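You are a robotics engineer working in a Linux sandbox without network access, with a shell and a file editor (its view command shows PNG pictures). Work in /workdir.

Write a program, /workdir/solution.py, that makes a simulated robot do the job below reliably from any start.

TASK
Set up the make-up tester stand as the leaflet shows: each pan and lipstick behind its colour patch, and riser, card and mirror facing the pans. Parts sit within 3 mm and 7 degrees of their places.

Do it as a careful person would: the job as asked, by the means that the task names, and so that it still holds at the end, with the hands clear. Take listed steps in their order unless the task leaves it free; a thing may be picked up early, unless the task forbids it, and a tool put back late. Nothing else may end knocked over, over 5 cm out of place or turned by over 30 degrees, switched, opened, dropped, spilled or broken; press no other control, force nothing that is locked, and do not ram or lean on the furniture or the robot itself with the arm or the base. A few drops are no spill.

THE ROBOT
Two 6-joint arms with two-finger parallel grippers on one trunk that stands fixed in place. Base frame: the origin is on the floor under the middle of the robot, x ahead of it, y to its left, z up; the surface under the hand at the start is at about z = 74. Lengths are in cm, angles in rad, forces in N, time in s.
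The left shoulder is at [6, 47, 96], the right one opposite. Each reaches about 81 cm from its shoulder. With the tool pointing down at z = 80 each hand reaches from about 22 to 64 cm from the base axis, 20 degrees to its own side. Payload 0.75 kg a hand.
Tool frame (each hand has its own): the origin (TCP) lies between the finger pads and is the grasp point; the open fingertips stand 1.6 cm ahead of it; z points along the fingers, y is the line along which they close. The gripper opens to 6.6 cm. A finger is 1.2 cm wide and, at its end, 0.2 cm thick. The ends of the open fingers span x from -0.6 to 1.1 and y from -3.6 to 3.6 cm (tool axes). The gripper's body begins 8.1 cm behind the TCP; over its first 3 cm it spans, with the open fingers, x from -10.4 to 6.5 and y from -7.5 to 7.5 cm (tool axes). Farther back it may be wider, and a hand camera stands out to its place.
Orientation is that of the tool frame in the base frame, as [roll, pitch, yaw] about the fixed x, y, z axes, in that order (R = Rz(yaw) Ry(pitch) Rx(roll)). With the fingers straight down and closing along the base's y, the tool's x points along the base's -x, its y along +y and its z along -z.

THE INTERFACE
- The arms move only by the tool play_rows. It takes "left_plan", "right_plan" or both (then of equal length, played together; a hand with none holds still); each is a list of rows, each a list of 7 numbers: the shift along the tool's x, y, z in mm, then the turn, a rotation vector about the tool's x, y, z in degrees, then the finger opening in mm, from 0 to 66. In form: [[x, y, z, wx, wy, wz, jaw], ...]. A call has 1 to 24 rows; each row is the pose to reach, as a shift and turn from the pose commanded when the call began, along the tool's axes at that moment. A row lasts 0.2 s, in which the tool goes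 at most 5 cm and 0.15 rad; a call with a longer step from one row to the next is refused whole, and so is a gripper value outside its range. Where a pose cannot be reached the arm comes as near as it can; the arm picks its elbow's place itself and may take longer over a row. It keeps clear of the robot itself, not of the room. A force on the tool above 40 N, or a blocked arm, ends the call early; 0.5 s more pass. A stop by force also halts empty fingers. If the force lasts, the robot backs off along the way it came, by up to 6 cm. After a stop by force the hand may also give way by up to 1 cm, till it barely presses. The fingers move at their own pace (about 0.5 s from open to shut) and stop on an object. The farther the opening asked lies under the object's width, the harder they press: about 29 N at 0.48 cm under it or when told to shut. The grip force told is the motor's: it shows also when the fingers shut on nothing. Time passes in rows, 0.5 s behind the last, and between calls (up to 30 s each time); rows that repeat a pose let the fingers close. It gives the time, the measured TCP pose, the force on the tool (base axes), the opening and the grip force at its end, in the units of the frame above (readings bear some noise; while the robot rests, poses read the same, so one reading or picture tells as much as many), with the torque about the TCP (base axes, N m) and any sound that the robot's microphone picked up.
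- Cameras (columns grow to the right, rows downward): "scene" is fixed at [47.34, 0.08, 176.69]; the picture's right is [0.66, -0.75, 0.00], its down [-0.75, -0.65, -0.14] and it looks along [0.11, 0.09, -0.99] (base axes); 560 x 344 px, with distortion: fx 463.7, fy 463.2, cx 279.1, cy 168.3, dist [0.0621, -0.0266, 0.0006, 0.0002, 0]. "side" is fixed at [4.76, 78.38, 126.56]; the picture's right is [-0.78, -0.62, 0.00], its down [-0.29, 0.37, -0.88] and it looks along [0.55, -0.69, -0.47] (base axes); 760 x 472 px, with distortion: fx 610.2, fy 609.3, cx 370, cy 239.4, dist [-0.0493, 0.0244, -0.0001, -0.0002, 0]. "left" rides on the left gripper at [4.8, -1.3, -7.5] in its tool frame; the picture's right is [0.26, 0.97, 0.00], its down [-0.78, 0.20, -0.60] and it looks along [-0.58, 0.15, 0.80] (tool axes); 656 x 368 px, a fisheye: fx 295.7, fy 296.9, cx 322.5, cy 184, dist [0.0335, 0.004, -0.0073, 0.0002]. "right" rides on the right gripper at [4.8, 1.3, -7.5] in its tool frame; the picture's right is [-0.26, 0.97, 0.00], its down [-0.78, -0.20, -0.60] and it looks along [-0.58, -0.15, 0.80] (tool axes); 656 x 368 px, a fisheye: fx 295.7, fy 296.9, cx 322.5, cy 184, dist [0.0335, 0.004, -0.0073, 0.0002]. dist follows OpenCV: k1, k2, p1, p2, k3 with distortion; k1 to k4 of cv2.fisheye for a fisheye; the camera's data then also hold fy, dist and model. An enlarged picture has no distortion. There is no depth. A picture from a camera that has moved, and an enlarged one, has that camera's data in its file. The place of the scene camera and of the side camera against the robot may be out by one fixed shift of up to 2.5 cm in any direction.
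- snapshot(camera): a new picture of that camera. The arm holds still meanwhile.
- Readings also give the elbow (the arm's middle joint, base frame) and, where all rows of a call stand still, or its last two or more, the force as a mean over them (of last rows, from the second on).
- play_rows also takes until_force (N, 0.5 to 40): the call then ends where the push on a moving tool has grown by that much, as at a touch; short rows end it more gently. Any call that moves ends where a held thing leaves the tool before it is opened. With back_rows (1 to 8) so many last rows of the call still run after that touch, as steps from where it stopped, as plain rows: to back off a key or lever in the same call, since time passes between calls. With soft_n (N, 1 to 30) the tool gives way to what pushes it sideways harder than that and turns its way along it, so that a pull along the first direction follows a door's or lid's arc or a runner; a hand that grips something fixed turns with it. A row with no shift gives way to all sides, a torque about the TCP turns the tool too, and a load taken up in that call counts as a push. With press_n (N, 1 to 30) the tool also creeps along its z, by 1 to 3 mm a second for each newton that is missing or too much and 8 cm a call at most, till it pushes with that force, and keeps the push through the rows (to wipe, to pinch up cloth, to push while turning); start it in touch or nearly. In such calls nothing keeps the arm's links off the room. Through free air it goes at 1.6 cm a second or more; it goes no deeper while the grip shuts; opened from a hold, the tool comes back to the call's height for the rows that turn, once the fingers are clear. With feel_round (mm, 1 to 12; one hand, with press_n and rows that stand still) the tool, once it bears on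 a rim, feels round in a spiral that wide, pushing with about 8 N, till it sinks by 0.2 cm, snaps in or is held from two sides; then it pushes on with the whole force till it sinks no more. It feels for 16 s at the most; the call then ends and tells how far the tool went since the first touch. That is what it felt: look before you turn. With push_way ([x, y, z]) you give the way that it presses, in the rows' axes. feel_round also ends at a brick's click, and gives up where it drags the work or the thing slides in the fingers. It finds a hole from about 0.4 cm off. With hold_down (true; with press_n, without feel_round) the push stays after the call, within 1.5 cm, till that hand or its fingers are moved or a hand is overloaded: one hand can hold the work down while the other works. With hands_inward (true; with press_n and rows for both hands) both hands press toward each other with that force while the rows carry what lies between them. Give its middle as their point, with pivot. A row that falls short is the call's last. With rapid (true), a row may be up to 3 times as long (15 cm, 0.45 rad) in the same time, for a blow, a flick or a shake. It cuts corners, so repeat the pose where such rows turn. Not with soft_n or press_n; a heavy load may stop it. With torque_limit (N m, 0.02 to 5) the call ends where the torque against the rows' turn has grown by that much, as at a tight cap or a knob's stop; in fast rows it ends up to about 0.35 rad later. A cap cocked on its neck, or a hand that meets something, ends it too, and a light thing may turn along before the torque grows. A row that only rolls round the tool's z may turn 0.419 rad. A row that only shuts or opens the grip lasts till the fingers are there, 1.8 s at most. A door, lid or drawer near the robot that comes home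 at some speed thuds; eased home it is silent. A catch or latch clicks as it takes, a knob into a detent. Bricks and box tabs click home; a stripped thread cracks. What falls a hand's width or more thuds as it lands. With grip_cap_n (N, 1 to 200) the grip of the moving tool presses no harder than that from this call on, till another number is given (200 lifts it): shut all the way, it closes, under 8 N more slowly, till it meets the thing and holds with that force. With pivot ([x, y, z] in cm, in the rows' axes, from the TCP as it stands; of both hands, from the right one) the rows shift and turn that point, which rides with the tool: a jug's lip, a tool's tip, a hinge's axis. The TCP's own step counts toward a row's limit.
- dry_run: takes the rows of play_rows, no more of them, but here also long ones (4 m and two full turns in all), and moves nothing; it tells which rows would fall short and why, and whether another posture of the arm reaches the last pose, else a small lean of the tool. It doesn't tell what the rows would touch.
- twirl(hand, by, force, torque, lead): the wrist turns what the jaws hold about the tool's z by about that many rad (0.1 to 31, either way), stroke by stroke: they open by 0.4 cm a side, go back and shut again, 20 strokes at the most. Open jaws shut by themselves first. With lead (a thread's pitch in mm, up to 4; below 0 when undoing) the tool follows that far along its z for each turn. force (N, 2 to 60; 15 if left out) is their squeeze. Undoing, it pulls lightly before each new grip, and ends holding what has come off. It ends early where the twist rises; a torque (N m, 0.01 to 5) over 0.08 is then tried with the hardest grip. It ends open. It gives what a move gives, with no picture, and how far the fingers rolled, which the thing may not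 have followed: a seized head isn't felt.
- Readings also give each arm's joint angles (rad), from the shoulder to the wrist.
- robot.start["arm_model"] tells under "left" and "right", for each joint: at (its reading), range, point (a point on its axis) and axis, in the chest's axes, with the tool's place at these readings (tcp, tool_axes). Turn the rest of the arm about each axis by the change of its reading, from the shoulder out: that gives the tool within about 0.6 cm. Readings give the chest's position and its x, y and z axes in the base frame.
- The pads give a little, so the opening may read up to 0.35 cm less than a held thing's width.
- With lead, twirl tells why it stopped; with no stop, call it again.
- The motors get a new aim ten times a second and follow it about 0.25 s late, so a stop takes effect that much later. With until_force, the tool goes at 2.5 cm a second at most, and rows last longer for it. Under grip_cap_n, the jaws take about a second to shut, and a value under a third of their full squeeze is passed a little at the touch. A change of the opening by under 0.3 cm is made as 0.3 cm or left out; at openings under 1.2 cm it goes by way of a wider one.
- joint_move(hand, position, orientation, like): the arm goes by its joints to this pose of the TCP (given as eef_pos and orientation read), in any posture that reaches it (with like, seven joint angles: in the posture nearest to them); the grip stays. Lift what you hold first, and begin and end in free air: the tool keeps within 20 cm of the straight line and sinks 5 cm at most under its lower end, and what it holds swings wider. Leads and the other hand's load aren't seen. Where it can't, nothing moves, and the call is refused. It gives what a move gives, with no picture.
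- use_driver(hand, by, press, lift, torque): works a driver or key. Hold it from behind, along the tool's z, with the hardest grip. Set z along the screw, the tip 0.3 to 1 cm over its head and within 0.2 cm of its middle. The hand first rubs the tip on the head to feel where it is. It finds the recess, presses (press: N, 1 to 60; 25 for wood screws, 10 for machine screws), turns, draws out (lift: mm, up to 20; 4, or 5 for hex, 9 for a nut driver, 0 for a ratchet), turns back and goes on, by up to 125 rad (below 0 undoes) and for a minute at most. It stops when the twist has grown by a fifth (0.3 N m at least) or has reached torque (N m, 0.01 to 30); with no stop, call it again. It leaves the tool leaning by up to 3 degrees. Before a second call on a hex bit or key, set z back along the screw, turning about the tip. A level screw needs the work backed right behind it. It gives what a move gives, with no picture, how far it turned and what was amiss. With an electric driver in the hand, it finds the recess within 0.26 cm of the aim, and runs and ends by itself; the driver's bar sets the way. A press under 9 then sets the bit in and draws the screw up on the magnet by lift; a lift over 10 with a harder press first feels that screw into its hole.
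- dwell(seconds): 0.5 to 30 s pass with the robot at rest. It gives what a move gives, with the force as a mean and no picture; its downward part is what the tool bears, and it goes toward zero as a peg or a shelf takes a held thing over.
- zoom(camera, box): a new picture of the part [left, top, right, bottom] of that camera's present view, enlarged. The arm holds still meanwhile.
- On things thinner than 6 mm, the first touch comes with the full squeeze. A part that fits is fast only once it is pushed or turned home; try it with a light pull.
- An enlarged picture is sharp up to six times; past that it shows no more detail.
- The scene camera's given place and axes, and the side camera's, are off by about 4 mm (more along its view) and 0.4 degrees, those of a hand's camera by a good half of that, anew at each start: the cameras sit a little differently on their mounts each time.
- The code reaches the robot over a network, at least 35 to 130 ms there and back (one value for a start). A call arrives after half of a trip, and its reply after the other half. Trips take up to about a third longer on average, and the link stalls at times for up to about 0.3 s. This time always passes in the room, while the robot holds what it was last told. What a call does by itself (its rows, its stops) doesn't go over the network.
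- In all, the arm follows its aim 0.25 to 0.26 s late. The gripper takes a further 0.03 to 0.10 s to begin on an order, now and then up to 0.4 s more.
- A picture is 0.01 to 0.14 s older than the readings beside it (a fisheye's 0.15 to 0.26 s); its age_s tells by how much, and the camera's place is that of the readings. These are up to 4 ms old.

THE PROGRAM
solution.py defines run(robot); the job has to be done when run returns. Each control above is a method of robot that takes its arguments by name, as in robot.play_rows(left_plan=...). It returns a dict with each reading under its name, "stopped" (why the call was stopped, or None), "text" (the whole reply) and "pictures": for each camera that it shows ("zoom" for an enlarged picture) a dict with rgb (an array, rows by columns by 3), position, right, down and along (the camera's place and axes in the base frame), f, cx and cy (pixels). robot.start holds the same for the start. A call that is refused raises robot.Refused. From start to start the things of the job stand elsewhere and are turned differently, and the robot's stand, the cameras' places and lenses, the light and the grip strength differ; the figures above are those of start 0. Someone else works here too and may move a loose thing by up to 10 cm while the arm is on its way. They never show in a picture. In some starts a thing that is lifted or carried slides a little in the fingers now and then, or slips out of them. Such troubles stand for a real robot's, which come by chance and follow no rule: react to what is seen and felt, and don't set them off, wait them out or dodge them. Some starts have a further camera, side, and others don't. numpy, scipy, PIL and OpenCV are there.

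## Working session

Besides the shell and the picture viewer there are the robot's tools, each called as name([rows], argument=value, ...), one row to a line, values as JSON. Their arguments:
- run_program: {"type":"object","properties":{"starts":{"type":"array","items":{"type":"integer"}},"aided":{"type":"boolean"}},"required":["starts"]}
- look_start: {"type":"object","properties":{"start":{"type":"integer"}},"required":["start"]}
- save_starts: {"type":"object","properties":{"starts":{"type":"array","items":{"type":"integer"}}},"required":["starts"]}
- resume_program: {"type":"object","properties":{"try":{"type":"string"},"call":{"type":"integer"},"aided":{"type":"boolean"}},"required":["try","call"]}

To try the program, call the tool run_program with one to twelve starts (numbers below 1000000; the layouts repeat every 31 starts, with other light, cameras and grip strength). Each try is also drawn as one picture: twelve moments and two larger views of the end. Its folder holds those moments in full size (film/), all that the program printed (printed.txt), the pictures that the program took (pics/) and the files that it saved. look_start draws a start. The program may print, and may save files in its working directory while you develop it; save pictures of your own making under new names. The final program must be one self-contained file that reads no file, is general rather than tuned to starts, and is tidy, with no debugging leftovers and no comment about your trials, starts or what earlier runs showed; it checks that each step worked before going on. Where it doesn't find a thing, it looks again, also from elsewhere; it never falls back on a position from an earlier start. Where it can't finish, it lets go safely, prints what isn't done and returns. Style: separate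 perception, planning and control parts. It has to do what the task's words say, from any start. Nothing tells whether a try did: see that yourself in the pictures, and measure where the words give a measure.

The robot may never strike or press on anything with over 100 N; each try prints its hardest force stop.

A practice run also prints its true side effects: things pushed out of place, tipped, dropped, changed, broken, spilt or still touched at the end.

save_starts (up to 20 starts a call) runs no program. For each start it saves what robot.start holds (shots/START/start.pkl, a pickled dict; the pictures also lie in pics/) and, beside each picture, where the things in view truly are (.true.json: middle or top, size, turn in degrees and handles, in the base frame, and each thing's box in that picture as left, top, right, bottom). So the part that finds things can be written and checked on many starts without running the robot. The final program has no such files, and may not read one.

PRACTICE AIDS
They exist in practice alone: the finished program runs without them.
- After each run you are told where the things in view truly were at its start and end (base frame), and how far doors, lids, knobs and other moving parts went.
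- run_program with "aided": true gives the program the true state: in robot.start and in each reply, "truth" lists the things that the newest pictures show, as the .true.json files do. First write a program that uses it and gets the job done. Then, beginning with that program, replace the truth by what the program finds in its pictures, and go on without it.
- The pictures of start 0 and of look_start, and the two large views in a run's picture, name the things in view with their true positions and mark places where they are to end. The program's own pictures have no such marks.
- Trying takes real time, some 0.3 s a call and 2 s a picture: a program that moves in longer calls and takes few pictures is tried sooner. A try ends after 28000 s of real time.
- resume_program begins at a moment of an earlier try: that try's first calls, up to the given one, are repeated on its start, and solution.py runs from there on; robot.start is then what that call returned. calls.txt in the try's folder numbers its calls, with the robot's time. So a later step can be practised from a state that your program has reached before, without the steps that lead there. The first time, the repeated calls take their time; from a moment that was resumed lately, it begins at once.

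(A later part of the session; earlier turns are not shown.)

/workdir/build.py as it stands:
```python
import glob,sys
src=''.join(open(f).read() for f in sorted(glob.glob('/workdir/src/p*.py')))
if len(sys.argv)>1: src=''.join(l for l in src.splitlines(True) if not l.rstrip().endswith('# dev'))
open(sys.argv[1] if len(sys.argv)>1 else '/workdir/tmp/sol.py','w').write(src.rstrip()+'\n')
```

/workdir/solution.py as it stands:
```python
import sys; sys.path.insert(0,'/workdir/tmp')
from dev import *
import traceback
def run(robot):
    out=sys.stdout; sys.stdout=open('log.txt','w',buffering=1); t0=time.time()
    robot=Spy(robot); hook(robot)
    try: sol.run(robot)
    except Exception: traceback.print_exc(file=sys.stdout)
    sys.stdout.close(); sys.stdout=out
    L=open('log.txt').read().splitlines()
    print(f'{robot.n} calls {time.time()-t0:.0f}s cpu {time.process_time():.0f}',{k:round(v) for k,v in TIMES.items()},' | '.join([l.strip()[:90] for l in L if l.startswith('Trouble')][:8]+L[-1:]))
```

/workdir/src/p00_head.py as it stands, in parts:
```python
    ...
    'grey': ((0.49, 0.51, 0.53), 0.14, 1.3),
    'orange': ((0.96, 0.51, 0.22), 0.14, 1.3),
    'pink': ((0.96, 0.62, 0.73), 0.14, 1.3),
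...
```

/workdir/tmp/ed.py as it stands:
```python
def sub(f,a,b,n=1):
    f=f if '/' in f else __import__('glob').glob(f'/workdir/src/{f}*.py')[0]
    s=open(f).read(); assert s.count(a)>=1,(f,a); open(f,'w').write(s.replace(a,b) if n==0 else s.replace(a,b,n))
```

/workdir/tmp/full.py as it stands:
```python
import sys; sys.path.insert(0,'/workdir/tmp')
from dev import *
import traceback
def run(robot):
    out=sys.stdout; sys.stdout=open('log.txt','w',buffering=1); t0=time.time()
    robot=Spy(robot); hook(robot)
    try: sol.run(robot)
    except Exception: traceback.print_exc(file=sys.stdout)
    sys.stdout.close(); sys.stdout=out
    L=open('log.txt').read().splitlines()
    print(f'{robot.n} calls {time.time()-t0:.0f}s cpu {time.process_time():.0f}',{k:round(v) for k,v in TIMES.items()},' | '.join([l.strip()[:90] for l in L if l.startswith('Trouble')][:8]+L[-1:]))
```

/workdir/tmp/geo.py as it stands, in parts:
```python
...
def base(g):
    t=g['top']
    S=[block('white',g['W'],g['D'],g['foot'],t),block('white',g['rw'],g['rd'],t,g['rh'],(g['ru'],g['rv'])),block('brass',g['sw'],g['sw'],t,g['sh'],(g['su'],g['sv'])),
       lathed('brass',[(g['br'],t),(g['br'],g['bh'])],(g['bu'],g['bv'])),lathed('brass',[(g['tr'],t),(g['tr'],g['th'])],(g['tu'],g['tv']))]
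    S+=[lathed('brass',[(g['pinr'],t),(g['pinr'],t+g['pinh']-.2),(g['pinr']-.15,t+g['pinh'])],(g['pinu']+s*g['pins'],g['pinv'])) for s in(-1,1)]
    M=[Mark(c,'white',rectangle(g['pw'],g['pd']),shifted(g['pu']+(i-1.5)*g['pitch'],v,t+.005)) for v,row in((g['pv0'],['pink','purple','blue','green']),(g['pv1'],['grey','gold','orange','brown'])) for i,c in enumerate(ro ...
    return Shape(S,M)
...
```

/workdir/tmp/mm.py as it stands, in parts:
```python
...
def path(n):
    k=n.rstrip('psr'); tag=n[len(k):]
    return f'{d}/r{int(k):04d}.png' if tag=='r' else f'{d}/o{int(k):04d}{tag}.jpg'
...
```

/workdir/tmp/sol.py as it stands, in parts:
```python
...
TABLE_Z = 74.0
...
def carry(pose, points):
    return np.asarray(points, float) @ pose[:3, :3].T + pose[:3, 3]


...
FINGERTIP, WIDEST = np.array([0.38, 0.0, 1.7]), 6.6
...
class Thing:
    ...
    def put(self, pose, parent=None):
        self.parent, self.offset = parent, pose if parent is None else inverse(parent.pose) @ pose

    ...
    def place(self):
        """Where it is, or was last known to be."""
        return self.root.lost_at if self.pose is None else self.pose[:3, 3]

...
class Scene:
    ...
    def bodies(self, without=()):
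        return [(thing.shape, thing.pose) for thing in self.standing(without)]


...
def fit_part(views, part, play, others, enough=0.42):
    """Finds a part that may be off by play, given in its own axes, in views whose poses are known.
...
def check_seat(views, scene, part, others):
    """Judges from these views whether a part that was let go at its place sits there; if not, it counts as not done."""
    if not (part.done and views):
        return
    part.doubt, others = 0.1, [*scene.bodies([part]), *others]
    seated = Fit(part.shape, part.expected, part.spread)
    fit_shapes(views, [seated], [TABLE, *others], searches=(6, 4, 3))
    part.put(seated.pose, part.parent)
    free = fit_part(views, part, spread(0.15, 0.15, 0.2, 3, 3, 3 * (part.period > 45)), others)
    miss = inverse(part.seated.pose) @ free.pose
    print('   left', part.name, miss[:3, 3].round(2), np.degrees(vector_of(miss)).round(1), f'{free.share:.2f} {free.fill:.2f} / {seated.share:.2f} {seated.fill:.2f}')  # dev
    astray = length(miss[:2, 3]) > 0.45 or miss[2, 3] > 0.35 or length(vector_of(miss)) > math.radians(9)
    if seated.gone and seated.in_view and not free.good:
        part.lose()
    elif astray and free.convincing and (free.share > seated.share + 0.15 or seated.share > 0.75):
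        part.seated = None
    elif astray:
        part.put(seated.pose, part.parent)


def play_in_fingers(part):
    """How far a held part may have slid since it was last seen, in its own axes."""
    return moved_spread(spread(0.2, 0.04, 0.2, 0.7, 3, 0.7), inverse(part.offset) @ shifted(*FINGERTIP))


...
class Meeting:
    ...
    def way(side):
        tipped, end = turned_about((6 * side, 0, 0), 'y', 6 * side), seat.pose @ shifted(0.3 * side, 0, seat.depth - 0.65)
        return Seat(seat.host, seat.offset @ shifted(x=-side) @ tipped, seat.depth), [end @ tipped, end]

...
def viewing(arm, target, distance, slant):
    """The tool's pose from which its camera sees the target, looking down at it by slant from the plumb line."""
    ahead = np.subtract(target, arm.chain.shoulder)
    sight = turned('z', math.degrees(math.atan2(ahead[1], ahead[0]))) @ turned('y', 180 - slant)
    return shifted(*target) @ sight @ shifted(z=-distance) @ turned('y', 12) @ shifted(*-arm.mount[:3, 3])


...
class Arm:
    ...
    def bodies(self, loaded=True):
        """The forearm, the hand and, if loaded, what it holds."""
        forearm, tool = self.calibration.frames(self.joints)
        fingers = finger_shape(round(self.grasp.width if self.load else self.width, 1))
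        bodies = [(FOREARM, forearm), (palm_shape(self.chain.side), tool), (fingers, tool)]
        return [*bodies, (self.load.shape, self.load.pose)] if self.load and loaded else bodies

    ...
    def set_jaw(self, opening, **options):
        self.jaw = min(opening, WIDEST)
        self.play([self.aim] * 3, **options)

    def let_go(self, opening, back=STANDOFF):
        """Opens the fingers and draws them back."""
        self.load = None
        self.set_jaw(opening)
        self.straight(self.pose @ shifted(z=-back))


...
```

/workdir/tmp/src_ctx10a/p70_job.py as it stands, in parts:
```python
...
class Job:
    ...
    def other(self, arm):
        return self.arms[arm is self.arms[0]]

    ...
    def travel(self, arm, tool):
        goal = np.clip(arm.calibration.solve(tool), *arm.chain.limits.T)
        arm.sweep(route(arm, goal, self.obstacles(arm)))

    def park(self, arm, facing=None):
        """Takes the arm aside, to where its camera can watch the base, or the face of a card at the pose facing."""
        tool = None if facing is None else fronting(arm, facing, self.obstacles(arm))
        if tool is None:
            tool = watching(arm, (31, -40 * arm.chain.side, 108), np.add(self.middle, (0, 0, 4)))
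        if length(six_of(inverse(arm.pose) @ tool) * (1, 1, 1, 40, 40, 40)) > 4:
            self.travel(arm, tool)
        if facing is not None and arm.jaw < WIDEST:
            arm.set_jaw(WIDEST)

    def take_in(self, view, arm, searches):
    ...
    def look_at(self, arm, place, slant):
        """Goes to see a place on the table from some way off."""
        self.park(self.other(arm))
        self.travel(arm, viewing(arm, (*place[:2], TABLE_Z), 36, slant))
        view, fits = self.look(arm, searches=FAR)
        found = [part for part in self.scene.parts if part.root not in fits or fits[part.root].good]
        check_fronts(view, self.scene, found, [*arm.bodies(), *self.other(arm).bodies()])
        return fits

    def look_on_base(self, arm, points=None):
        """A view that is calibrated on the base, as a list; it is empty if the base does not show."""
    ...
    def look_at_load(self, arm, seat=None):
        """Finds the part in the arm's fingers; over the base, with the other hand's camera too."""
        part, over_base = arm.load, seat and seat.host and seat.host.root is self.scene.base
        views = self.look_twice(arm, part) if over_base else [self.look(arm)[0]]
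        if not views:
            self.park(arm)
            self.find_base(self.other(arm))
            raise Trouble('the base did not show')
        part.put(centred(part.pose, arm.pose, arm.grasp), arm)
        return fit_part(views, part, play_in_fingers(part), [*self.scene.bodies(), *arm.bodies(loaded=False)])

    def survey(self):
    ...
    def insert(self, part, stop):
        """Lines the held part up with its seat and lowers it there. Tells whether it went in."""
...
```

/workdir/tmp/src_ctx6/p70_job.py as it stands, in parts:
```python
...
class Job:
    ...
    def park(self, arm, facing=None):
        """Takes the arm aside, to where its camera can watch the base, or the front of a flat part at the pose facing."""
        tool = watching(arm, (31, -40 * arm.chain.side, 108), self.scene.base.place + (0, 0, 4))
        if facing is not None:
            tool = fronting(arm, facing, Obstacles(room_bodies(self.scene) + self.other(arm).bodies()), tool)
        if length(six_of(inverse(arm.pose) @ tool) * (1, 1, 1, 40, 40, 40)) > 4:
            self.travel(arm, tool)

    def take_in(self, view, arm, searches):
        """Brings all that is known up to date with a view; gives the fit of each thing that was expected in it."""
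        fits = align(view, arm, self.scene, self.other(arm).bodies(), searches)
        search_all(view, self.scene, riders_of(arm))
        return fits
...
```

```bash
cd /workdir && cat > tmp/e.py <<'E'
import sys; sys.path.insert(0,'/workdir/tmp')
from ed import sub
sub('p00',"(0.96, 0.51, 0.22)","(0.96, 0.50, 0.21)")
sub('p38',"    if seated.gone and seated.in_view and not free.good:","    if seated.gone and seated.fill < 0.18 and seated.in_view and not free.good:")
sub('p70',"""        return fit_part(views, part, play_in_fingers(part), [*self.scene.bodies(), *arm.bodies(loaded=False)])
""","""        fit = fit_part(views, part, play_in_fingers(part), [*self.scene.bodies(), *arm.bodies(loaded=False)])
        if fit.share > 0.3:
            part.put(fit.pose, arm)
""")
sub('p70',"""        if facing is not None and arm.jaw < WIDEST:
            arm.set_jaw(WIDEST)
""","""        if facing is not None:
            arm.clear_view()

    def visit(self, arm, place, distance, slant):
        \"\"\"Takes the arm to where its camera looks down at a place on the table, with the other arm out of the way.\"\"\"
        self.park(self.other(arm))
        self.travel(arm, viewing(arm, (*place[:2], TABLE_Z), distance, slant))
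        arm.clear_view()
""")
sub('p70',"""        self.park(self.other(arm))
        self.travel(arm, viewing(arm, (*place[:2], TABLE_Z), 36, slant))
""","""        self.visit(arm, place, 36, slant)
""")
sub('p70',"""            self.park(self.other(arm))
            self.travel(arm, viewing(arm, base.place, 32, slant))
            views += self.look_on_base(arm, carry(base.pose, base.shape.points + (0, 0, 3)))
            self.park(arm)
""","""            self.visit(arm, base.place, 32, slant)
            views += self.look_on_base(arm, carry(base.pose, base.shape.points + (0, 0, 3)))
            self.park(arm)
""")
sub('p60',"""    def let_go(self""","""    def clear_view(self):
        \"\"\"Opens empty fingers wide, out of the camera's way.\"\"\"
        if self.load is None and self.jaw < WIDEST:
            self.set_jaw(WIDEST)

    def let_go(self""")
E
python3 tmp/e.py && python3 build.py && grep -n "look_at_load" src/p70_job.py && cp tmp/short.py solution.py && echo '{"*":{"parts":["green pan","riser","red lipstick"]}}' > tmp/short.json
```

```text
88:    def look_at_load(self, arm, seat=None):
207:            self.look_at_load(giver)
220:            self.look_at_load(arm, seat)
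266:        self.look_at_load(arm, seat)
275:                self.look_at_load(arm, seat)
292:        self.look_at_load(arm, seat)
```

run_program(starts=[82])

```text
start 82: the program ran to its end; ended at 219 s after 103 calls; force stops 0; side effects: none; picture: runs/029_start82/film.png
truly, at the start (base frame, cm): white tester base middle [55.7, 20.4, 76.1], turned -90.0 degrees; black lipstick riser middle [41.2, 25.1, 75.4], turned -110.0 degrees; blue eyeshadow pan middle [44.7, 36.7, 74.7], turned -82.0 degrees; grey eyeshadow pan middle [43.0, 43.1, 74.7], turned 35.0 degrees; brown eyeshadow pan middle [49.4, 36.2, 74.7], turned -76.0 degrees; pink eyeshadow pan middle [48.9, 42.7, 74.7], turned -167.0 degrees; orange eyeshadow pan middle [54.6, 38.5, 74.7], turned -88.0 degrees; green eyeshadow pan middle [54.6, 46.3, 74.7], turned -77.0 degrees; gold eyeshadow pan middle [62.3, 36.6, 74.7], turned -99.0 degrees; purple eyeshadow pan middle [60.0, 46.7, 74.7], turned -108.0 degrees; orange tester lipstick middle [39.7, 8.1, 77.7], turned -117.0 degrees; purple tester lipstick middle [52.1, -2.5, 77.7], turned -101.0 degrees; red tester lipstick middle [38.7, 2.9, 77.7], turned -86.0 degrees; pink tester lipstick middle [48.4, -3.0, 77.7], turned -86.0 degrees; big blusher brush middle [58.7, 3.3, 80.9], turned -98.0 degrees; slim eyeshadow brush middle [58.1, -1.2, 80.7], turned -98.0 degrees
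truly, at the end (base frame, cm): white tester base middle [55.7, 20.3, 76.1], turned -90.0 degrees; black lipstick riser middle [59.3, 23.9, 77.0], turned -90.0 degrees; blue eyeshadow pan middle [44.7, 36.7, 74.7], turned -82.0 degrees; grey eyeshadow pan middle [43.0, 43.1, 74.7], turned 35.0 degrees; brown eyeshadow pan middle [49.4, 36.2, 74.7], turned -76.0 degrees; pink eyeshadow pan middle [48.9, 42.7, 74.7], turned -167.0 degrees; orange eyeshadow pan middle [54.6, 38.5, 74.7], turned -88.0 degrees; green eyeshadow pan middle [54.6, 17.9, 75.8], turned -90.0 degrees; gold eyeshadow pan middle [62.3, 36.6, 74.7], turned -99.0 degrees; purple eyeshadow pan middle [60.0, 46.7, 74.7], turned -108.0 degrees; orange tester lipstick middle [39.7, 8.1, 77.7], turned -117.0 degrees; purple tester lipstick middle [52.1, -2.5, 77.7], turned -101.0 degrees; red tester lipstick middle [59.3, 29.9, 80.6], turned -90.0 degrees; pink tester lipstick middle [48.4, -3.0, 77.7], turned -86.0 degrees; big blusher brush middle [58.7, 3.3, 80.9], turned -98.0 degrees; slim eyeshadow brush middle [58.1, -1.2, 80.7], turned -98.0 degrees
103 calls 246s undone []
```

```bash
cd /workdir && cp tmp/full.py solution.py
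```

```text
(no output)
```

run_program(starts=[91,92,102,118,106,109,95,96,98,101,103,104])

```text
start 91: the program ran to its end; ended at 984 s after 504 calls; force stops 0; side effects: none; picture: runs/030_start91/film.png
truly, at the start (base frame, cm): white tester base middle [56.2, 14.2, 76.1], turned -91.0 degrees; black lipstick riser middle [40.4, 16.9, 75.4], turned -80.0 degrees; blue eyeshadow pan middle [42.0, 33.0, 74.7], turned -47.0 degrees; grey eyeshadow pan middle [39.9, 38.7, 74.7], turned -71.0 degrees; brown eyeshadow pan middle [48.2, 29.7, 74.7], turned -65.0 degrees; pink eyeshadow pan middle [44.7, 39.4, 74.7], turned -84.0 degrees; orange eyeshadow pan middle [54.6, 30.9, 74.7], turned -102.0 degrees; green eyeshadow pan middle [55.7, 43.6, 74.7], turned 152.0 degrees; gold eyeshadow pan middle [54.5, 35.8, 74.7], turned -74.0 degrees; purple eyeshadow pan middle [59.7, 35.1, 74.7], turned -74.0 degrees; orange tester lipstick middle [42.3, -7.3, 77.7], turned -88.0 degrees; purple tester lipstick middle [40.2, -12.1, 77.7], turned -88.0 degrees; red tester lipstick middle [39.3, -1.1, 77.7], turned -69.0 degrees; pink tester lipstick middle [38.1, -7.9, 77.7], turned -79.0 degrees; big blusher brush middle [54.8, -4.0, 80.9], turned -75.0 degrees; slim eyeshadow brush middle [55.9, -8.3, 80.7], turned -75.0 degrees
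truly, at the end (base frame, cm): white tester base middle [56.3, 14.2, 76.1], turned -91.0 degrees; black lipstick riser middle [59.8, 17.7, 77.0], turned -91.0 degrees; blue eyeshadow pan middle [55.1, 15.8, 75.8], turned 179.0 degrees; grey eyeshadow pan middle [50.8, 23.8, 75.8], turned 89.0 degrees; brown eyeshadow pan middle [50.6, 11.8, 75.8], turned 179.0 degrees; pink eyeshadow pan middle [55.4, 23.7, 75.8], turned 179.0 degrees; orange eyeshadow pan middle [50.6, 15.9, 75.8], turned -91.0 degrees; green eyeshadow pan middle [55.1, 11.8, 75.8], turned 179.0 degrees; gold eyeshadow pan middle [50.7, 19.9, 75.8], turned 180.0 degrees; purple eyeshadow pan middle [55.3, 19.8, 75.8], turned -90.0 degrees; orange tester lipstick middle [59.8, 15.7, 80.6], turned -1.0 degrees; purple tester lipstick middle [59.7, 11.7, 80.6], turned -1.0 degrees; red tester lipstick middle [60.0, 23.7, 80.6], turned -1.0 degrees; pink tester lipstick middle [59.9, 19.7, 80.6], turned -2.0 degrees; big blusher brush middle [51.3, 7.5, 82.1], turned -110.0 degrees; slim eyeshadow brush middle [53.8, 4.0, 81.9], turned -91.0 degrees
504 calls 1505s cpu 185 {'zoom': 367, 'nzoom': 174, 'play_rows': 788, 'nplay_rows': 330} Trouble: the green pan is not turned as it was. | All parts are in place.

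start 92: the program ran to its end; ended at 1027 s after 527 calls; force stops 0; side effects: none; picture: runs/030_start92/film.png
truly, at the start (base frame, cm): white tester base middle [54.3, 11.0, 76.1], turned -89.0 degrees; black lipstick riser middle [39.9, 9.0, 75.4], turned 92.0 degrees; blue eyeshadow pan middle [39.1, 32.1, 74.7], turned -101.0 degrees; grey eyeshadow pan middle [43.2, 40.1, 74.7], turned -96.0 degrees; brown eyeshadow pan middle [49.4, 32.4, 74.7], turned -116.0 degrees; pink eyeshadow pan middle [58.0, 43.9, 74.7], turned -89.0 degrees; orange eyeshadow pan middle [44.7, 27.0, 74.7], turned -84.0 degrees; green eyeshadow pan middle [53.3, 42.2, 74.7], turned -98.0 degrees; gold eyeshadow pan middle [58.1, 28.9, 74.7], turned -166.0 degrees; purple eyeshadow pan middle [58.8, 35.1, 74.7], turned -93.0 degrees; orange tester lipstick middle [41.4, -7.0, 77.7], turned -87.0 degrees; purple tester lipstick middle [38.7, -11.4, 77.7], turned -85.0 degrees; red tester lipstick middle [47.5, -4.7, 77.7], turned -110.0 degrees; pink tester lipstick middle [48.8, -12.6, 77.7], turned -73.0 degrees; big blusher brush middle [56.6, -6.6, 80.9], turned -96.0 degrees; slim eyeshadow brush middle [56.2, -11.1, 80.7], turned -96.0 degrees
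truly, at the end (base frame, cm): white tester base middle [54.2, 11.0, 76.1], turned -89.0 degrees; black lipstick riser middle [57.6, 14.6, 77.0], turned -89.0 degrees; blue eyeshadow pan middle [53.0, 12.5, 75.8], turned 92.0 degrees; grey eyeshadow pan middle [48.4, 20.4, 75.8], turned -89.0 degrees; brown eyeshadow pan middle [48.6, 8.5, 75.8], turned -179.0 degrees; pink eyeshadow pan middle [52.9, 20.6, 75.8], turned -179.0 degrees; orange eyeshadow pan middle [48.5, 12.5, 75.8], turned -179.0 degrees; green eyeshadow pan middle [53.1, 8.5, 75.8], turned -89.0 degrees; gold eyeshadow pan middle [48.4, 16.5, 75.8], turned 91.0 degrees; purple eyeshadow pan middle [53.0, 16.5, 75.8], turned -179.0 degrees; orange tester lipstick middle [57.6, 12.6, 80.6], turned 1.0 degrees; purple tester lipstick middle [57.7, 8.6, 80.6], turned -89.0 degrees; red tester lipstick middle [57.5, 20.6, 80.6], turned -89.0 degrees; pink tester lipstick middle [57.6, 16.6, 80.6], turned 92.0 degrees; big blusher brush middle [49.5, 4.2, 82.1], turned -34.0 degrees; slim eyeshadow brush middle [52.2, 0.7, 81.9], turned -17.0 degrees
527 calls 1566s cpu 178 {'zoom': 363, 'nzoom': 176, 'play_rows': 829, 'nplay_rows': 351} Trouble: the purple pan is not where it was. | Trouble: the card has slid in the fingers. | All parts are in place.

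start 102: the program ran to its end; ended at 1231 s after 672 calls; force stops 0; side effects: none; picture: runs/030_start102/film.png
truly, at the start (base frame, cm): white tester base middle [56.8, 13.0, 76.1], turned -91.0 degrees; black lipstick riser middle [41.1, 16.2, 75.4], turned -72.0 degrees; blue eyeshadow pan middle [39.8, 32.4, 74.7], turned -93.0 degrees; grey eyeshadow pan middle [51.4, 45.6, 74.7], turned -96.0 degrees; brown eyeshadow pan middle [45.3, 29.6, 74.7], turned -71.0 degrees; pink eyeshadow pan middle [40.1, 38.7, 74.7], turned -64.0 degrees; orange eyeshadow pan middle [51.4, 29.3, 74.7], turned -116.0 degrees; green eyeshadow pan middle [57.1, 32.8, 74.7], turned -76.0 degrees; gold eyeshadow pan middle [62.6, 29.9, 74.7], turned -85.0 degrees; purple eyeshadow pan middle [60.2, 43.4, 74.7], turned -176.0 degrees; orange tester lipstick middle [41.8, 0.9, 77.7], turned 14.0 degrees; purple tester lipstick middle [41.9, -13.7, 77.7], turned 34.0 degrees; red tester lipstick middle [62.2, -7.1, 77.7], turned -111.0 degrees; pink tester lipstick middle [50.4, -11.6, 77.7], turned -88.0 degrees; big blusher brush middle [56.4, -9.8, 80.9], turned -89.0 degrees; slim eyeshadow brush middle [56.5, -14.3, 80.7], turned -89.0 degrees
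truly, at the end (base frame, cm): white tester base middle [56.7, 13.0, 76.1], turned -91.0 degrees; black lipstick riser middle [60.3, 16.5, 77.0], turned -91.0 degrees; blue eyeshadow pan middle [55.6, 14.6, 75.8], turned 89.0 degrees; grey eyeshadow pan middle [51.3, 22.6, 75.8], turned -92.0 degrees; brown eyeshadow pan middle [51.1, 10.6, 75.8], turned 89.0 degrees; pink eyeshadow pan middle [55.8, 22.6, 75.8], turned 179.0 degrees; orange eyeshadow pan middle [51.2, 14.6, 75.8], turned -90.0 degrees; green eyeshadow pan middle [55.6, 10.6, 75.8], turned -91.0 degrees; gold eyeshadow pan middle [51.3, 18.6, 75.8], turned 179.0 degrees; purple eyeshadow pan middle [55.7, 18.5, 75.8], turned 89.0 degrees; orange tester lipstick middle [60.3, 14.4, 80.6], turned 89.0 degrees; purple tester lipstick middle [60.2, 10.5, 80.6], turned 89.0 degrees; red tester lipstick middle [60.4, 22.4, 80.6], turned -91.0 degrees; pink tester lipstick middle [60.3, 18.5, 80.6], turned -91.0 degrees; big blusher brush middle [51.8, 6.3, 82.1], turned -18.0 degrees; slim eyeshadow brush middle [54.3, 2.7, 81.9], turned 22.0 degrees
672 calls 1814s cpu 209 {'zoom': 418, 'nzoom': 213, 'play_rows': 999, 'nplay_rows': 459} Trouble: the pink pan is not turned as it was. | Trouble: the riser has slid in the fingers. | Trouble: the fingers missed the big brush. | Trouble: the slim brush slipped out of the fingers. | All parts are in place.

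start 118: the program ran to its end; ended at 1088 s after 529 calls; force stops 0; side effects: none; picture: runs/030_start118/film.png
truly, at the start (base frame, cm): white tester base middle [49.5, 12.3, 76.1], turned 92.0 degrees; black lipstick riser middle [36.9, 9.1, 75.4], turned -90.0 degrees; blue eyeshadow pan middle [36.4, 26.3, 74.7], turned -84.0 degrees; grey eyeshadow pan middle [34.8, 35.8, 74.7], turned 114.0 degrees; brown eyeshadow pan middle [44.3, 30.5, 74.7], turned -63.0 degrees; pink eyeshadow pan middle [54.6, 43.6, 74.7], turned -108.0 degrees; orange eyeshadow pan middle [50.1, 32.7, 74.7], turned 43.0 degrees; green eyeshadow pan middle [44.5, 42.1, 74.7], turned -73.0 degrees; gold eyeshadow pan middle [56.9, 31.1, 74.7], turned -104.0 degrees; purple eyeshadow pan middle [63.6, 39.2, 74.7], turned -74.0 degrees; orange tester lipstick middle [37.5, -6.1, 77.7], turned -87.0 degrees; purple tester lipstick middle [47.6, -4.4, 77.7], turned -89.0 degrees; red tester lipstick middle [43.5, -4.4, 77.7], turned -81.0 degrees; pink tester lipstick middle [38.0, -14.1, 77.7], turned -56.0 degrees; big blusher brush middle [51.5, -9.4, 80.9], turned -91.0 degrees; slim eyeshadow brush middle [51.4, -13.9, 80.7], turned -91.0 degrees
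truly, at the end (base frame, cm): white tester base middle [49.5, 12.3, 76.1], turned 92.0 degrees; black lipstick riser middle [46.1, 8.6, 77.0], turned 91.0 degrees; blue eyeshadow pan middle [50.6, 10.8, 75.8], turned 92.0 degrees; grey eyeshadow pan middle [55.4, 2.9, 75.8], turned -178.0 degrees; brown eyeshadow pan middle [55.0, 15.0, 75.8], turned -178.0 degrees; pink eyeshadow pan middle [50.9, 2.8, 75.8], turned 92.0 degrees; orange eyeshadow pan middle [55.2, 11.0, 75.8], turned -88.0 degrees; green eyeshadow pan middle [50.6, 14.8, 75.8], turned 92.0 degrees; gold eyeshadow pan middle [55.2, 7.0, 75.8], turned -88.0 degrees; purple eyeshadow pan middle [50.8, 6.8, 75.8], turned -88.0 degrees; orange tester lipstick middle [46.1, 10.6, 80.6], turned -179.0 degrees; purple tester lipstick middle [46.0, 14.7, 80.6], turned -179.0 degrees; red tester lipstick middle [46.3, 2.6, 80.6], turned 1.0 degrees; pink tester lipstick middle [46.2, 6.6, 80.6], turned 1.0 degrees; big blusher brush middle [54.1, 19.2, 82.1], turned -141.0 degrees; slim eyeshadow brush middle [51.4, 22.6, 81.9], turned -143.0 degrees
529 calls 1629s cpu 211 {'zoom': 377, 'nzoom': 180, 'play_rows': 852, 'nplay_rows': 349} All parts are in place.

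start 106: the program ran to its end; ended at 1388 s after 633 calls; force stops 0; side effects: none; picture: runs/030_start106/film.png
truly, at the start (base frame, cm): white tester base middle [51.6, 15.3, 76.1], turned -91.0 degrees; black lipstick riser middle [38.4, 17.5, 75.4], turned -80.0 degrees; blue eyeshadow pan middle [34.5, 32.3, 74.7], turned -95.0 degrees; grey eyeshadow pan middle [36.4, 42.7, 74.7], turned -107.0 degrees; brown eyeshadow pan middle [39.9, 33.2, 74.7], turned -63.0 degrees; pink eyeshadow pan middle [41.7, 42.5, 74.7], turned -100.0 degrees; orange eyeshadow pan middle [46.4, 32.6, 74.7], turned -123.0 degrees; green eyeshadow pan middle [46.9, 40.6, 74.7], turned -72.0 degrees; gold eyeshadow pan middle [55.1, 30.9, 74.7], turned -87.0 degrees; purple eyeshadow pan middle [57.5, 35.8, 74.7], turned -86.0 degrees; orange tester lipstick middle [36.4, -1.6, 77.7], turned -113.0 degrees; purple tester lipstick middle [38.1, -8.5, 77.7], turned 152.0 degrees; red tester lipstick middle [42.3, -4.9, 77.7], turned -84.0 degrees; pink tester lipstick middle [37.6, -13.3, 77.7], turned 93.0 degrees; big blusher brush middle [49.5, -8.8, 80.9], turned -92.0 degrees; slim eyeshadow brush middle [49.3, -13.3, 80.7], turned -92.0 degrees
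truly, at the end (base frame, cm): white tester base middle [51.6, 15.3, 76.1], turned -91.0 degrees; black lipstick riser middle [55.1, 18.8, 77.0], turned -91.0 degrees; blue eyeshadow pan middle [50.5, 16.8, 75.8], turned 89.0 degrees; grey eyeshadow pan middle [46.1, 24.9, 75.8], turned -90.0 degrees; brown eyeshadow pan middle [46.0, 12.8, 75.8], turned 90.0 degrees; pink eyeshadow pan middle [50.7, 24.8, 75.8], turned -91.0 degrees; orange eyeshadow pan middle [46.0, 16.9, 75.8], turned -91.0 degrees; green eyeshadow pan middle [50.4, 12.8, 75.8], turned -1.0 degrees; gold eyeshadow pan middle [46.0, 20.9, 75.8], turned 89.0 degrees; purple eyeshadow pan middle [50.6, 20.8, 75.8], turned 179.0 degrees; orange tester lipstick middle [55.1, 16.7, 80.6], turned -1.0 degrees; purple tester lipstick middle [55.1, 12.8, 80.6], turned 179.0 degrees; red tester lipstick middle [55.2, 24.8, 80.6], turned -1.0 degrees; pink tester lipstick middle [55.2, 20.8, 80.6], turned 180.0 degrees; big blusher brush middle [46.7, 8.6, 82.1], turned -19.0 degrees; slim eyeshadow brush middle [49.3, 5.0, 81.9], turned -37.0 degrees
633 calls 1932s cpu 323 {'zoom': 403, 'nzoom': 220, 'play_rows': 1005, 'nplay_rows': 413} Trouble: the mirror is not where it was. | Trouble: the mirror has slid in the fingers. | Trouble: no way was found for the mirror. | Trouble: no way was found for the mirror. | Trouble: the mirror or its place was not found. | Trouble: the mirror or its place was not found. | Trouble: the mirror or its place was not found. | Trouble: the mirror or its place was not found. | Not in place: mirror.

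start 109: the program ran to its end; ended at 1112 s after 578 calls; force stops 0; side effects: none; picture: runs/030_start109/film.png
truly, at the start (base frame, cm): white tester base middle [56.2, 11.5, 76.1], turned -88.0 degrees; black lipstick riser middle [41.4, 8.6, 75.4], turned 107.0 degrees; blue eyeshadow pan middle [47.4, 27.4, 74.7], turned -90.0 degrees; grey eyeshadow pan middle [53.4, 44.4, 74.7], turned -69.0 degrees; brown eyeshadow pan middle [53.3, 27.3, 74.7], turned -88.0 degrees; pink eyeshadow pan middle [40.9, 28.3, 74.7], turned -116.0 degrees; orange eyeshadow pan middle [52.5, 33.8, 74.7], turned -92.0 degrees; green eyeshadow pan middle [47.0, 33.6, 74.7], turned -80.0 degrees; gold eyeshadow pan middle [59.2, 32.3, 74.7], turned 123.0 degrees; purple eyeshadow pan middle [62.7, 37.6, 74.7], turned -62.0 degrees; orange tester lipstick middle [43.2, -4.8, 77.7], turned -84.0 degrees; purple tester lipstick middle [42.9, -16.7, 77.7], turned -74.0 degrees; red tester lipstick middle [52.1, -6.5, 77.7], turned -87.0 degrees; pink tester lipstick middle [49.1, -14.5, 77.7], turned -84.0 degrees; big blusher brush middle [57.0, -10.2, 80.9], turned -86.0 degrees; slim eyeshadow brush middle [57.3, -14.7, 80.7], turned -86.0 degrees
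truly, at the end (base frame, cm): white tester base middle [56.2, 11.5, 76.1], turned -88.0 degrees; black lipstick riser middle [59.6, 15.1, 77.0], turned -88.0 degrees; blue eyeshadow pan middle [55.1, 12.9, 75.8], turned -177.0 degrees; grey eyeshadow pan middle [50.3, 20.7, 75.8], turned -88.0 degrees; brown eyeshadow pan middle [50.8, 8.7, 75.8], turned -88.0 degrees; pink eyeshadow pan middle [54.8, 20.9, 75.8], turned 93.0 degrees; orange eyeshadow pan middle [50.6, 12.8, 75.8], turned 93.0 degrees; green eyeshadow pan middle [55.3, 8.9, 75.8], turned 2.0 degrees; gold eyeshadow pan middle [50.4, 16.7, 75.8], turned 92.0 degrees; purple eyeshadow pan middle [54.9, 16.9, 75.8], turned -177.0 degrees; orange tester lipstick middle [59.7, 13.1, 80.6], turned 2.0 degrees; purple tester lipstick middle [59.8, 9.1, 80.6], turned 2.0 degrees; red tester lipstick middle [59.3, 21.1, 80.6], turned 92.0 degrees; pink tester lipstick middle [59.5, 17.1, 80.6], turned 3.0 degrees; big blusher brush middle [51.7, 4.5, 82.1], turned -34.0 degrees; slim eyeshadow brush middle [54.4, 1.1, 81.9], turned -17.0 degrees
578 calls 1642s cpu 194 {'zoom': 387, 'nzoom': 189, 'play_rows': 887, 'nplay_rows': 389} All parts are in place.

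start 95: the program ran to its end; ended at 934 s after 501 calls; force stops 0; side effects: none; picture: runs/030_start95/film.png
truly, at the start (base frame, cm): white tester base middle [48.7, 12.1, 76.1], turned -88.0 degrees; black lipstick riser middle [34.7, 14.2, 75.4], turned -88.0 degrees; blue eyeshadow pan middle [36.6, 27.7, 74.7], turned -113.0 degrees; grey eyeshadow pan middle [36.2, 35.2, 74.7], turned -123.0 degrees; brown eyeshadow pan middle [42.4, 32.4, 74.7], turned -72.0 degrees; pink eyeshadow pan middle [57.1, 44.5, 74.7], turned -53.0 degrees; orange eyeshadow pan middle [52.0, 29.0, 74.7], turned -113.0 degrees; green eyeshadow pan middle [49.3, 34.3, 74.7], turned -110.0 degrees; gold eyeshadow pan middle [57.1, 30.4, 74.7], turned -104.0 degrees; purple eyeshadow pan middle [49.0, 42.5, 74.7], turned -102.0 degrees; orange tester lipstick middle [35.9, -0.9, 77.7], turned -44.0 degrees; purple tester lipstick middle [35.1, -12.2, 77.7], turned -87.0 degrees; red tester lipstick middle [38.6, -5.8, 77.7], turned -123.0 degrees; pink tester lipstick middle [42.5, -15.4, 77.7], turned -108.0 degrees; big blusher brush middle [49.9, -9.1, 80.9], turned -93.0 degrees; slim eyeshadow brush middle [49.6, -13.5, 80.7], turned -93.0 degrees
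truly, at the end (base frame, cm): white tester base middle [48.7, 12.1, 76.1], turned -88.0 degrees; black lipstick riser middle [52.1, 15.7, 77.0], turned -88.0 degrees; blue eyeshadow pan middle [47.6, 13.5, 75.8], turned 91.0 degrees; grey eyeshadow pan middle [42.8, 21.4, 75.8], turned -88.0 degrees; brown eyeshadow pan middle [43.2, 9.4, 75.8], turned 2.0 degrees; pink eyeshadow pan middle [47.3, 21.5, 75.8], turned -177.0 degrees; orange eyeshadow pan middle [43.0, 13.5, 75.8], turned -178.0 degrees; green eyeshadow pan middle [47.7, 9.6, 75.8], turned 92.0 degrees; gold eyeshadow pan middle [43.0, 17.4, 75.8], turned -178.0 degrees; purple eyeshadow pan middle [47.4, 17.6, 75.8], turned 92.0 degrees; orange tester lipstick middle [52.2, 13.7, 80.6], turned 1.0 degrees; purple tester lipstick middle [52.2, 9.7, 80.6], turned 2.0 degrees; red tester lipstick middle [52.0, 21.7, 80.6], turned -88.0 degrees; pink tester lipstick middle [52.1, 17.7, 80.6], turned 92.0 degrees; big blusher brush middle [44.2, 5.2, 82.1], turned -13.0 degrees; slim eyeshadow brush middle [46.8, 1.8, 81.9], turned 0.0 degrees
501 calls 1479s cpu 179 {'zoom': 340, 'nzoom': 170, 'play_rows': 773, 'nplay_rows': 331} All parts are in place.

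start 96: the program ran to its end; ended at 1098 s after 571 calls; force stops 0; side effects: none; picture: runs/030_start96/film.png
truly, at the start (base frame, cm): white tester base middle [53.6, 15.1, 76.1], turned -90.0 degrees; black lipstick riser middle [39.8, 11.7, 75.4], turned 104.0 degrees; blue eyeshadow pan middle [40.0, 31.4, 74.7], turned -53.0 degrees; grey eyeshadow pan middle [55.6, 44.4, 74.7], turned -87.0 degrees; brown eyeshadow pan middle [48.4, 31.3, 74.7], turned -134.0 degrees; pink eyeshadow pan middle [42.6, 37.9, 74.7], turned -63.0 degrees; orange eyeshadow pan middle [55.3, 31.9, 74.7], turned -111.0 degrees; green eyeshadow pan middle [49.4, 40.7, 74.7], turned 121.0 degrees; gold eyeshadow pan middle [61.3, 32.6, 74.7], turned -79.0 degrees; purple eyeshadow pan middle [62.0, 39.3, 74.7], turned -81.0 degrees; orange tester lipstick middle [40.9, -1.1, 77.7], turned -61.0 degrees; purple tester lipstick middle [43.1, -6.1, 77.7], turned -108.0 degrees; red tester lipstick middle [52.5, -0.6, 77.7], turned -96.0 degrees; pink tester lipstick middle [44.9, -2.0, 77.7], turned -89.0 degrees; big blusher brush middle [54.1, -8.2, 80.9], turned -83.0 degrees; slim eyeshadow brush middle [54.7, -12.7, 80.7], turned -83.0 degrees
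truly, at the end (base frame, cm): white tester base middle [53.6, 15.1, 76.1], turned -90.0 degrees; black lipstick riser middle [57.1, 18.6, 77.0], turned -90.0 degrees; blue eyeshadow pan middle [52.5, 16.6, 75.8], turned -1.0 degrees; grey eyeshadow pan middle [48.0, 24.6, 75.8], turned 90.0 degrees; brown eyeshadow pan middle [48.0, 12.6, 75.8], turned 180.0 degrees; pink eyeshadow pan middle [52.5, 24.6, 75.8], turned 90.0 degrees; orange eyeshadow pan middle [48.0, 16.6, 75.8], turned 180.0 degrees; green eyeshadow pan middle [52.5, 12.5, 75.8], turned 0.0 degrees; gold eyeshadow pan middle [48.0, 20.6, 75.8], turned 180.0 degrees; purple eyeshadow pan middle [52.5, 20.6, 75.8], turned 180.0 degrees; orange tester lipstick middle [57.1, 16.6, 80.6], turned 0.0 degrees; purple tester lipstick middle [57.0, 12.6, 80.6], turned 0.0 degrees; red tester lipstick middle [57.1, 24.6, 80.6], turned -90.0 degrees; pink tester lipstick middle [57.1, 20.5, 80.6], turned 0.0 degrees; big blusher brush middle [48.8, 8.3, 82.1], turned -35.0 degrees; slim eyeshadow brush middle [51.4, 4.8, 81.9], turned -19.0 degrees
571 calls 1682s cpu 205 {'zoom': 417, 'nzoom': 196, 'play_rows': 880, 'nplay_rows': 375} All parts are in place.

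start 98: the program ran to its end; ended at 1037 s after 556 calls; force stops 0; side effects: none; picture: runs/030_start98/film.png
truly, at the start (base frame, cm): white tester base middle [50.4, 16.5, 76.1], turned -97.0 degrees; black lipstick riser middle [35.9, 23.3, 75.4], turned -79.0 degrees; blue eyeshadow pan middle [35.7, 36.8, 74.7], turned 139.0 degrees; grey eyeshadow pan middle [46.4, 50.1, 74.7], turned -101.0 degrees; brown eyeshadow pan middle [45.7, 32.7, 74.7], turned -75.0 degrees; pink eyeshadow pan middle [52.8, 47.8, 74.7], turned 13.0 degrees; orange eyeshadow pan middle [52.7, 32.9, 74.7], turned -96.0 degrees; green eyeshadow pan middle [46.4, 40.7, 74.7], turned -70.0 degrees; gold eyeshadow pan middle [52.4, 38.3, 74.7], turned -90.0 degrees; purple eyeshadow pan middle [58.2, 39.4, 74.7], turned -69.0 degrees; orange tester lipstick middle [33.7, 0.6, 77.7], turned -105.0 degrees; purple tester lipstick middle [46.6, -10.8, 77.7], turned -141.0 degrees; red tester lipstick middle [39.3, -1.5, 77.7], turned -96.0 degrees; pink tester lipstick middle [38.4, -5.8, 77.7], turned -70.0 degrees; big blusher brush middle [52.2, -1.7, 80.9], turned -83.0 degrees; slim eyeshadow brush middle [52.8, -6.2, 80.7], turned -83.0 degrees
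truly, at the end (base frame, cm): white tester base middle [50.4, 16.5, 76.1], turned -97.0 degrees; black lipstick riser middle [54.3, 19.6, 77.0], turned -97.0 degrees; blue eyeshadow pan middle [49.5, 18.2, 75.8], turned 174.0 degrees; grey eyeshadow pan middle [46.0, 26.7, 75.8], turned 83.0 degrees; brown eyeshadow pan middle [44.6, 14.7, 75.8], turned 174.0 degrees; pink eyeshadow pan middle [50.4, 26.1, 75.8], turned -7.0 degrees; orange eyeshadow pan middle [45.1, 18.7, 75.8], turned -97.0 degrees; green eyeshadow pan middle [49.0, 14.2, 75.8], turned 84.0 degrees; gold eyeshadow pan middle [45.6, 22.7, 75.8], turned 83.0 degrees; purple eyeshadow pan middle [50.0, 22.1, 75.8], turned 173.0 degrees; orange tester lipstick middle [54.1, 17.6, 80.6], turned -7.0 degrees; purple tester lipstick middle [53.7, 13.6, 80.6], turned -7.0 degrees; red tester lipstick middle [55.1, 25.5, 80.6], turned -8.0 degrees; pink tester lipstick middle [54.6, 21.5, 80.6], turned -7.0 degrees; big blusher brush middle [44.9, 10.3, 82.1], turned -25.0 degrees; slim eyeshadow brush middle [47.0, 6.6, 81.9], turned -61.0 degrees
556 calls 1594s cpu 178 {'zoom': 381, 'nzoom': 187, 'play_rows': 871, 'nplay_rows': 369} Trouble: the mirror has slid in the fingers. | All parts are in place.

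start 101: the program ran to its end; ended at 1079 s after 540 calls; force stops 0; side effects: none; picture: runs/030_start101/film.png
truly, at the start (base frame, cm): white tester base middle [55.6, 11.2, 76.1], turned -95.0 degrees; black lipstick riser middle [40.8, 13.4, 75.4], turned -73.0 degrees; blue eyeshadow pan middle [41.8, 31.9, 74.7], turned -68.0 degrees; grey eyeshadow pan middle [40.9, 37.1, 74.7], turned -114.0 degrees; brown eyeshadow pan middle [50.4, 28.7, 74.7], turned -91.0 degrees; pink eyeshadow pan middle [46.0, 40.1, 74.7], turned -117.0 degrees; orange eyeshadow pan middle [48.9, 34.5, 74.7], turned -98.0 degrees; green eyeshadow pan middle [51.4, 40.8, 74.7], turned -108.0 degrees; gold eyeshadow pan middle [55.9, 33.4, 74.7], turned -92.0 degrees; purple eyeshadow pan middle [60.2, 42.6, 74.7], turned -119.0 degrees; orange tester lipstick middle [39.0, 1.0, 77.7], turned -65.0 degrees; purple tester lipstick middle [39.3, -7.2, 77.7], turned -132.0 degrees; red tester lipstick middle [50.1, -7.0, 77.7], turned 34.0 degrees; pink tester lipstick middle [48.4, -14.9, 77.7], turned -115.0 degrees; big blusher brush middle [58.6, -8.4, 80.9], turned -98.0 degrees; slim eyeshadow brush middle [58.0, -12.9, 80.7], turned -98.0 degrees
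truly, at the end (base frame, cm): white tester base middle [55.5, 11.0, 76.1], turned -95.0 degrees; black lipstick riser middle [59.3, 14.2, 77.0], turned -96.0 degrees; blue eyeshadow pan middle [54.5, 12.6, 75.8], turned 85.0 degrees; grey eyeshadow pan middle [50.8, 21.0, 75.8], turned 85.0 degrees; brown eyeshadow pan middle [49.7, 9.0, 75.8], turned -95.0 degrees; pink eyeshadow pan middle [55.3, 20.6, 75.8], turned -95.0 degrees; orange eyeshadow pan middle [50.0, 13.1, 75.8], turned 85.0 degrees; green eyeshadow pan middle [54.1, 8.7, 75.8], turned -5.0 degrees; gold eyeshadow pan middle [50.4, 17.0, 75.8], turned 175.0 degrees; purple eyeshadow pan middle [54.9, 16.6, 75.8], turned 175.0 degrees; orange tester lipstick middle [59.1, 12.2, 80.6], turned -6.0 degrees; purple tester lipstick middle [58.8, 8.2, 80.6], turned -95.0 degrees; red tester lipstick middle [59.9, 20.2, 80.6], turned 85.0 degrees; pink tester lipstick middle [59.5, 16.2, 80.6], turned 84.0 degrees; big blusher brush middle [50.1, 4.7, 82.1], turned -59.0 degrees; slim eyeshadow brush middle [52.4, 1.0, 81.9], turned -37.0 degrees
540 calls 1667s cpu 210 {'zoom': 421, 'nzoom': 185, 'play_rows': 849, 'nplay_rows': 355} All parts are in place.

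start 103: the program ran to its end; ended at 962 s after 510 calls; force stops 0; side effects: none; picture: runs/030_start103/film.png
truly, at the start (base frame, cm): white tester base middle [53.6, 12.9, 76.1], turned -93.0 degrees; black lipstick riser middle [39.1, 15.4, 75.4], turned -88.0 degrees; blue eyeshadow pan middle [39.7, 27.0, 74.7], turned -115.0 degrees; grey eyeshadow pan middle [42.8, 38.7, 74.7], turned -101.0 degrees; brown eyeshadow pan middle [50.9, 28.8, 74.7], turned -70.0 degrees; pink eyeshadow pan middle [59.1, 43.3, 74.7], turned -107.0 degrees; orange eyeshadow pan middle [44.9, 30.5, 74.7], turned -73.0 degrees; green eyeshadow pan middle [51.4, 40.1, 74.7], turned -110.0 degrees; gold eyeshadow pan middle [57.9, 36.4, 74.7], turned -78.0 degrees; purple eyeshadow pan middle [57.5, 30.8, 74.7], turned -119.0 degrees; orange tester lipstick middle [42.1, -2.0, 77.7], turned -84.0 degrees; purple tester lipstick middle [38.3, -8.3, 77.7], turned -94.0 degrees; red tester lipstick middle [39.4, 3.2, 77.7], turned 59.0 degrees; pink tester lipstick middle [47.3, -6.7, 77.7], turned -115.0 degrees; big blusher brush middle [53.5, -5.9, 80.9], turned -91.0 degrees; slim eyeshadow brush middle [53.4, -10.3, 80.7], turned -91.0 degrees
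truly, at the end (base frame, cm): white tester base middle [53.5, 12.9, 76.1], turned -93.0 degrees; black lipstick riser middle [57.1, 16.2, 77.0], turned -93.0 degrees; blue eyeshadow pan middle [52.5, 14.4, 75.8], turned -92.0 degrees; grey eyeshadow pan middle [48.4, 22.6, 75.8], turned 87.0 degrees; brown eyeshadow pan middle [47.8, 10.6, 75.8], turned -3.0 degrees; pink eyeshadow pan middle [52.9, 22.4, 75.8], turned 177.0 degrees; orange eyeshadow pan middle [48.0, 14.6, 75.8], turned 88.0 degrees; green eyeshadow pan middle [52.3, 10.4, 75.8], turned -93.0 degrees; gold eyeshadow pan middle [48.2, 18.7, 75.8], turned 178.0 degrees; purple eyeshadow pan middle [52.7, 18.4, 75.8], turned 178.0 degrees; orange tester lipstick middle [57.1, 14.2, 80.6], turned -93.0 degrees; purple tester lipstick middle [56.9, 10.2, 80.6], turned -3.0 degrees; red tester lipstick middle [57.4, 22.2, 80.6], turned 177.0 degrees; pink tester lipstick middle [57.3, 18.2, 80.6], turned -92.0 degrees; big blusher brush middle [48.4, 6.3, 82.1], turned -39.0 degrees; slim eyeshadow brush middle [50.9, 2.7, 81.9], turned -56.0 degrees
510 calls 1508s cpu 178 {'zoom': 369, 'nzoom': 175, 'play_rows': 770, 'nplay_rows': 335} Trouble: the riser slipped out of the fingers. | All parts are in place.

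start 104: the program ran to its end; ended at 974 s after 496 calls; force stops 0; side effects: none; picture: runs/030_start104/film.png
truly, at the start (base frame, cm): white tester base middle [49.8, 12.5, 76.1], turned -99.0 degrees; black lipstick riser middle [34.6, 14.5, 75.4], turned -83.0 degrees; blue eyeshadow pan middle [34.1, 30.2, 74.7], turned -82.0 degrees; grey eyeshadow pan middle [35.3, 38.5, 74.7], turned -86.0 degrees; brown eyeshadow pan middle [45.7, 32.6, 74.7], turned -51.0 degrees; pink eyeshadow pan middle [53.4, 43.3, 74.7], turned -62.0 degrees; orange eyeshadow pan middle [53.2, 30.3, 74.7], turned -95.0 degrees; green eyeshadow pan middle [38.8, 30.0, 74.7], turned -90.0 degrees; gold eyeshadow pan middle [58.8, 29.3, 74.7], turned -91.0 degrees; purple eyeshadow pan middle [58.0, 36.2, 74.7], turned -108.0 degrees; orange tester lipstick middle [36.1, 3.0, 77.7], turned -112.0 degrees; purple tester lipstick middle [35.5, -8.2, 77.7], turned -125.0 degrees; red tester lipstick middle [40.0, -8.4, 77.7], turned -97.0 degrees; pink tester lipstick middle [34.1, -1.8, 77.7], turned 154.0 degrees; big blusher brush middle [53.7, -9.5, 80.9], turned -107.0 degrees; slim eyeshadow brush middle [52.3, -13.8, 80.7], turned -107.0 degrees
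truly, at the end (base frame, cm): white tester base middle [49.8, 12.5, 76.1], turned -99.0 degrees; black lipstick riser middle [53.8, 15.4, 77.0], turned -99.0 degrees; blue eyeshadow pan middle [48.9, 14.1, 75.8], turned 81.0 degrees; grey eyeshadow pan middle [45.7, 22.7, 75.8], turned -99.0 degrees; brown eyeshadow pan middle [43.8, 10.8, 75.8], turned -10.0 degrees; pink eyeshadow pan middle [50.1, 22.0, 75.8], turned 81.0 degrees; orange eyeshadow pan middle [44.5, 14.8, 75.8], turned 171.0 degrees; green eyeshadow pan middle [48.2, 10.2, 75.8], turned -99.0 degrees; gold eyeshadow pan middle [45.1, 18.8, 75.8], turned 171.0 degrees; purple eyeshadow pan middle [49.5, 18.1, 75.8], turned 171.0 degrees; orange tester lipstick middle [53.4, 13.4, 80.6], turned -9.0 degrees; purple tester lipstick middle [52.8, 9.5, 80.6], turned -99.0 degrees; red tester lipstick middle [54.7, 21.3, 80.6], turned -9.0 degrees; pink tester lipstick middle [54.1, 17.3, 80.6], turned -99.0 degrees; big blusher brush middle [44.0, 6.5, 82.1], turned -80.0 degrees; slim eyeshadow brush middle [46.0, 2.6, 81.9], turned -9.0 degrees
496 calls 1557s cpu 216 {'zoom': 383, 'nzoom': 177, 'play_rows': 766, 'nplay_rows': 319} All parts are in place.
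```

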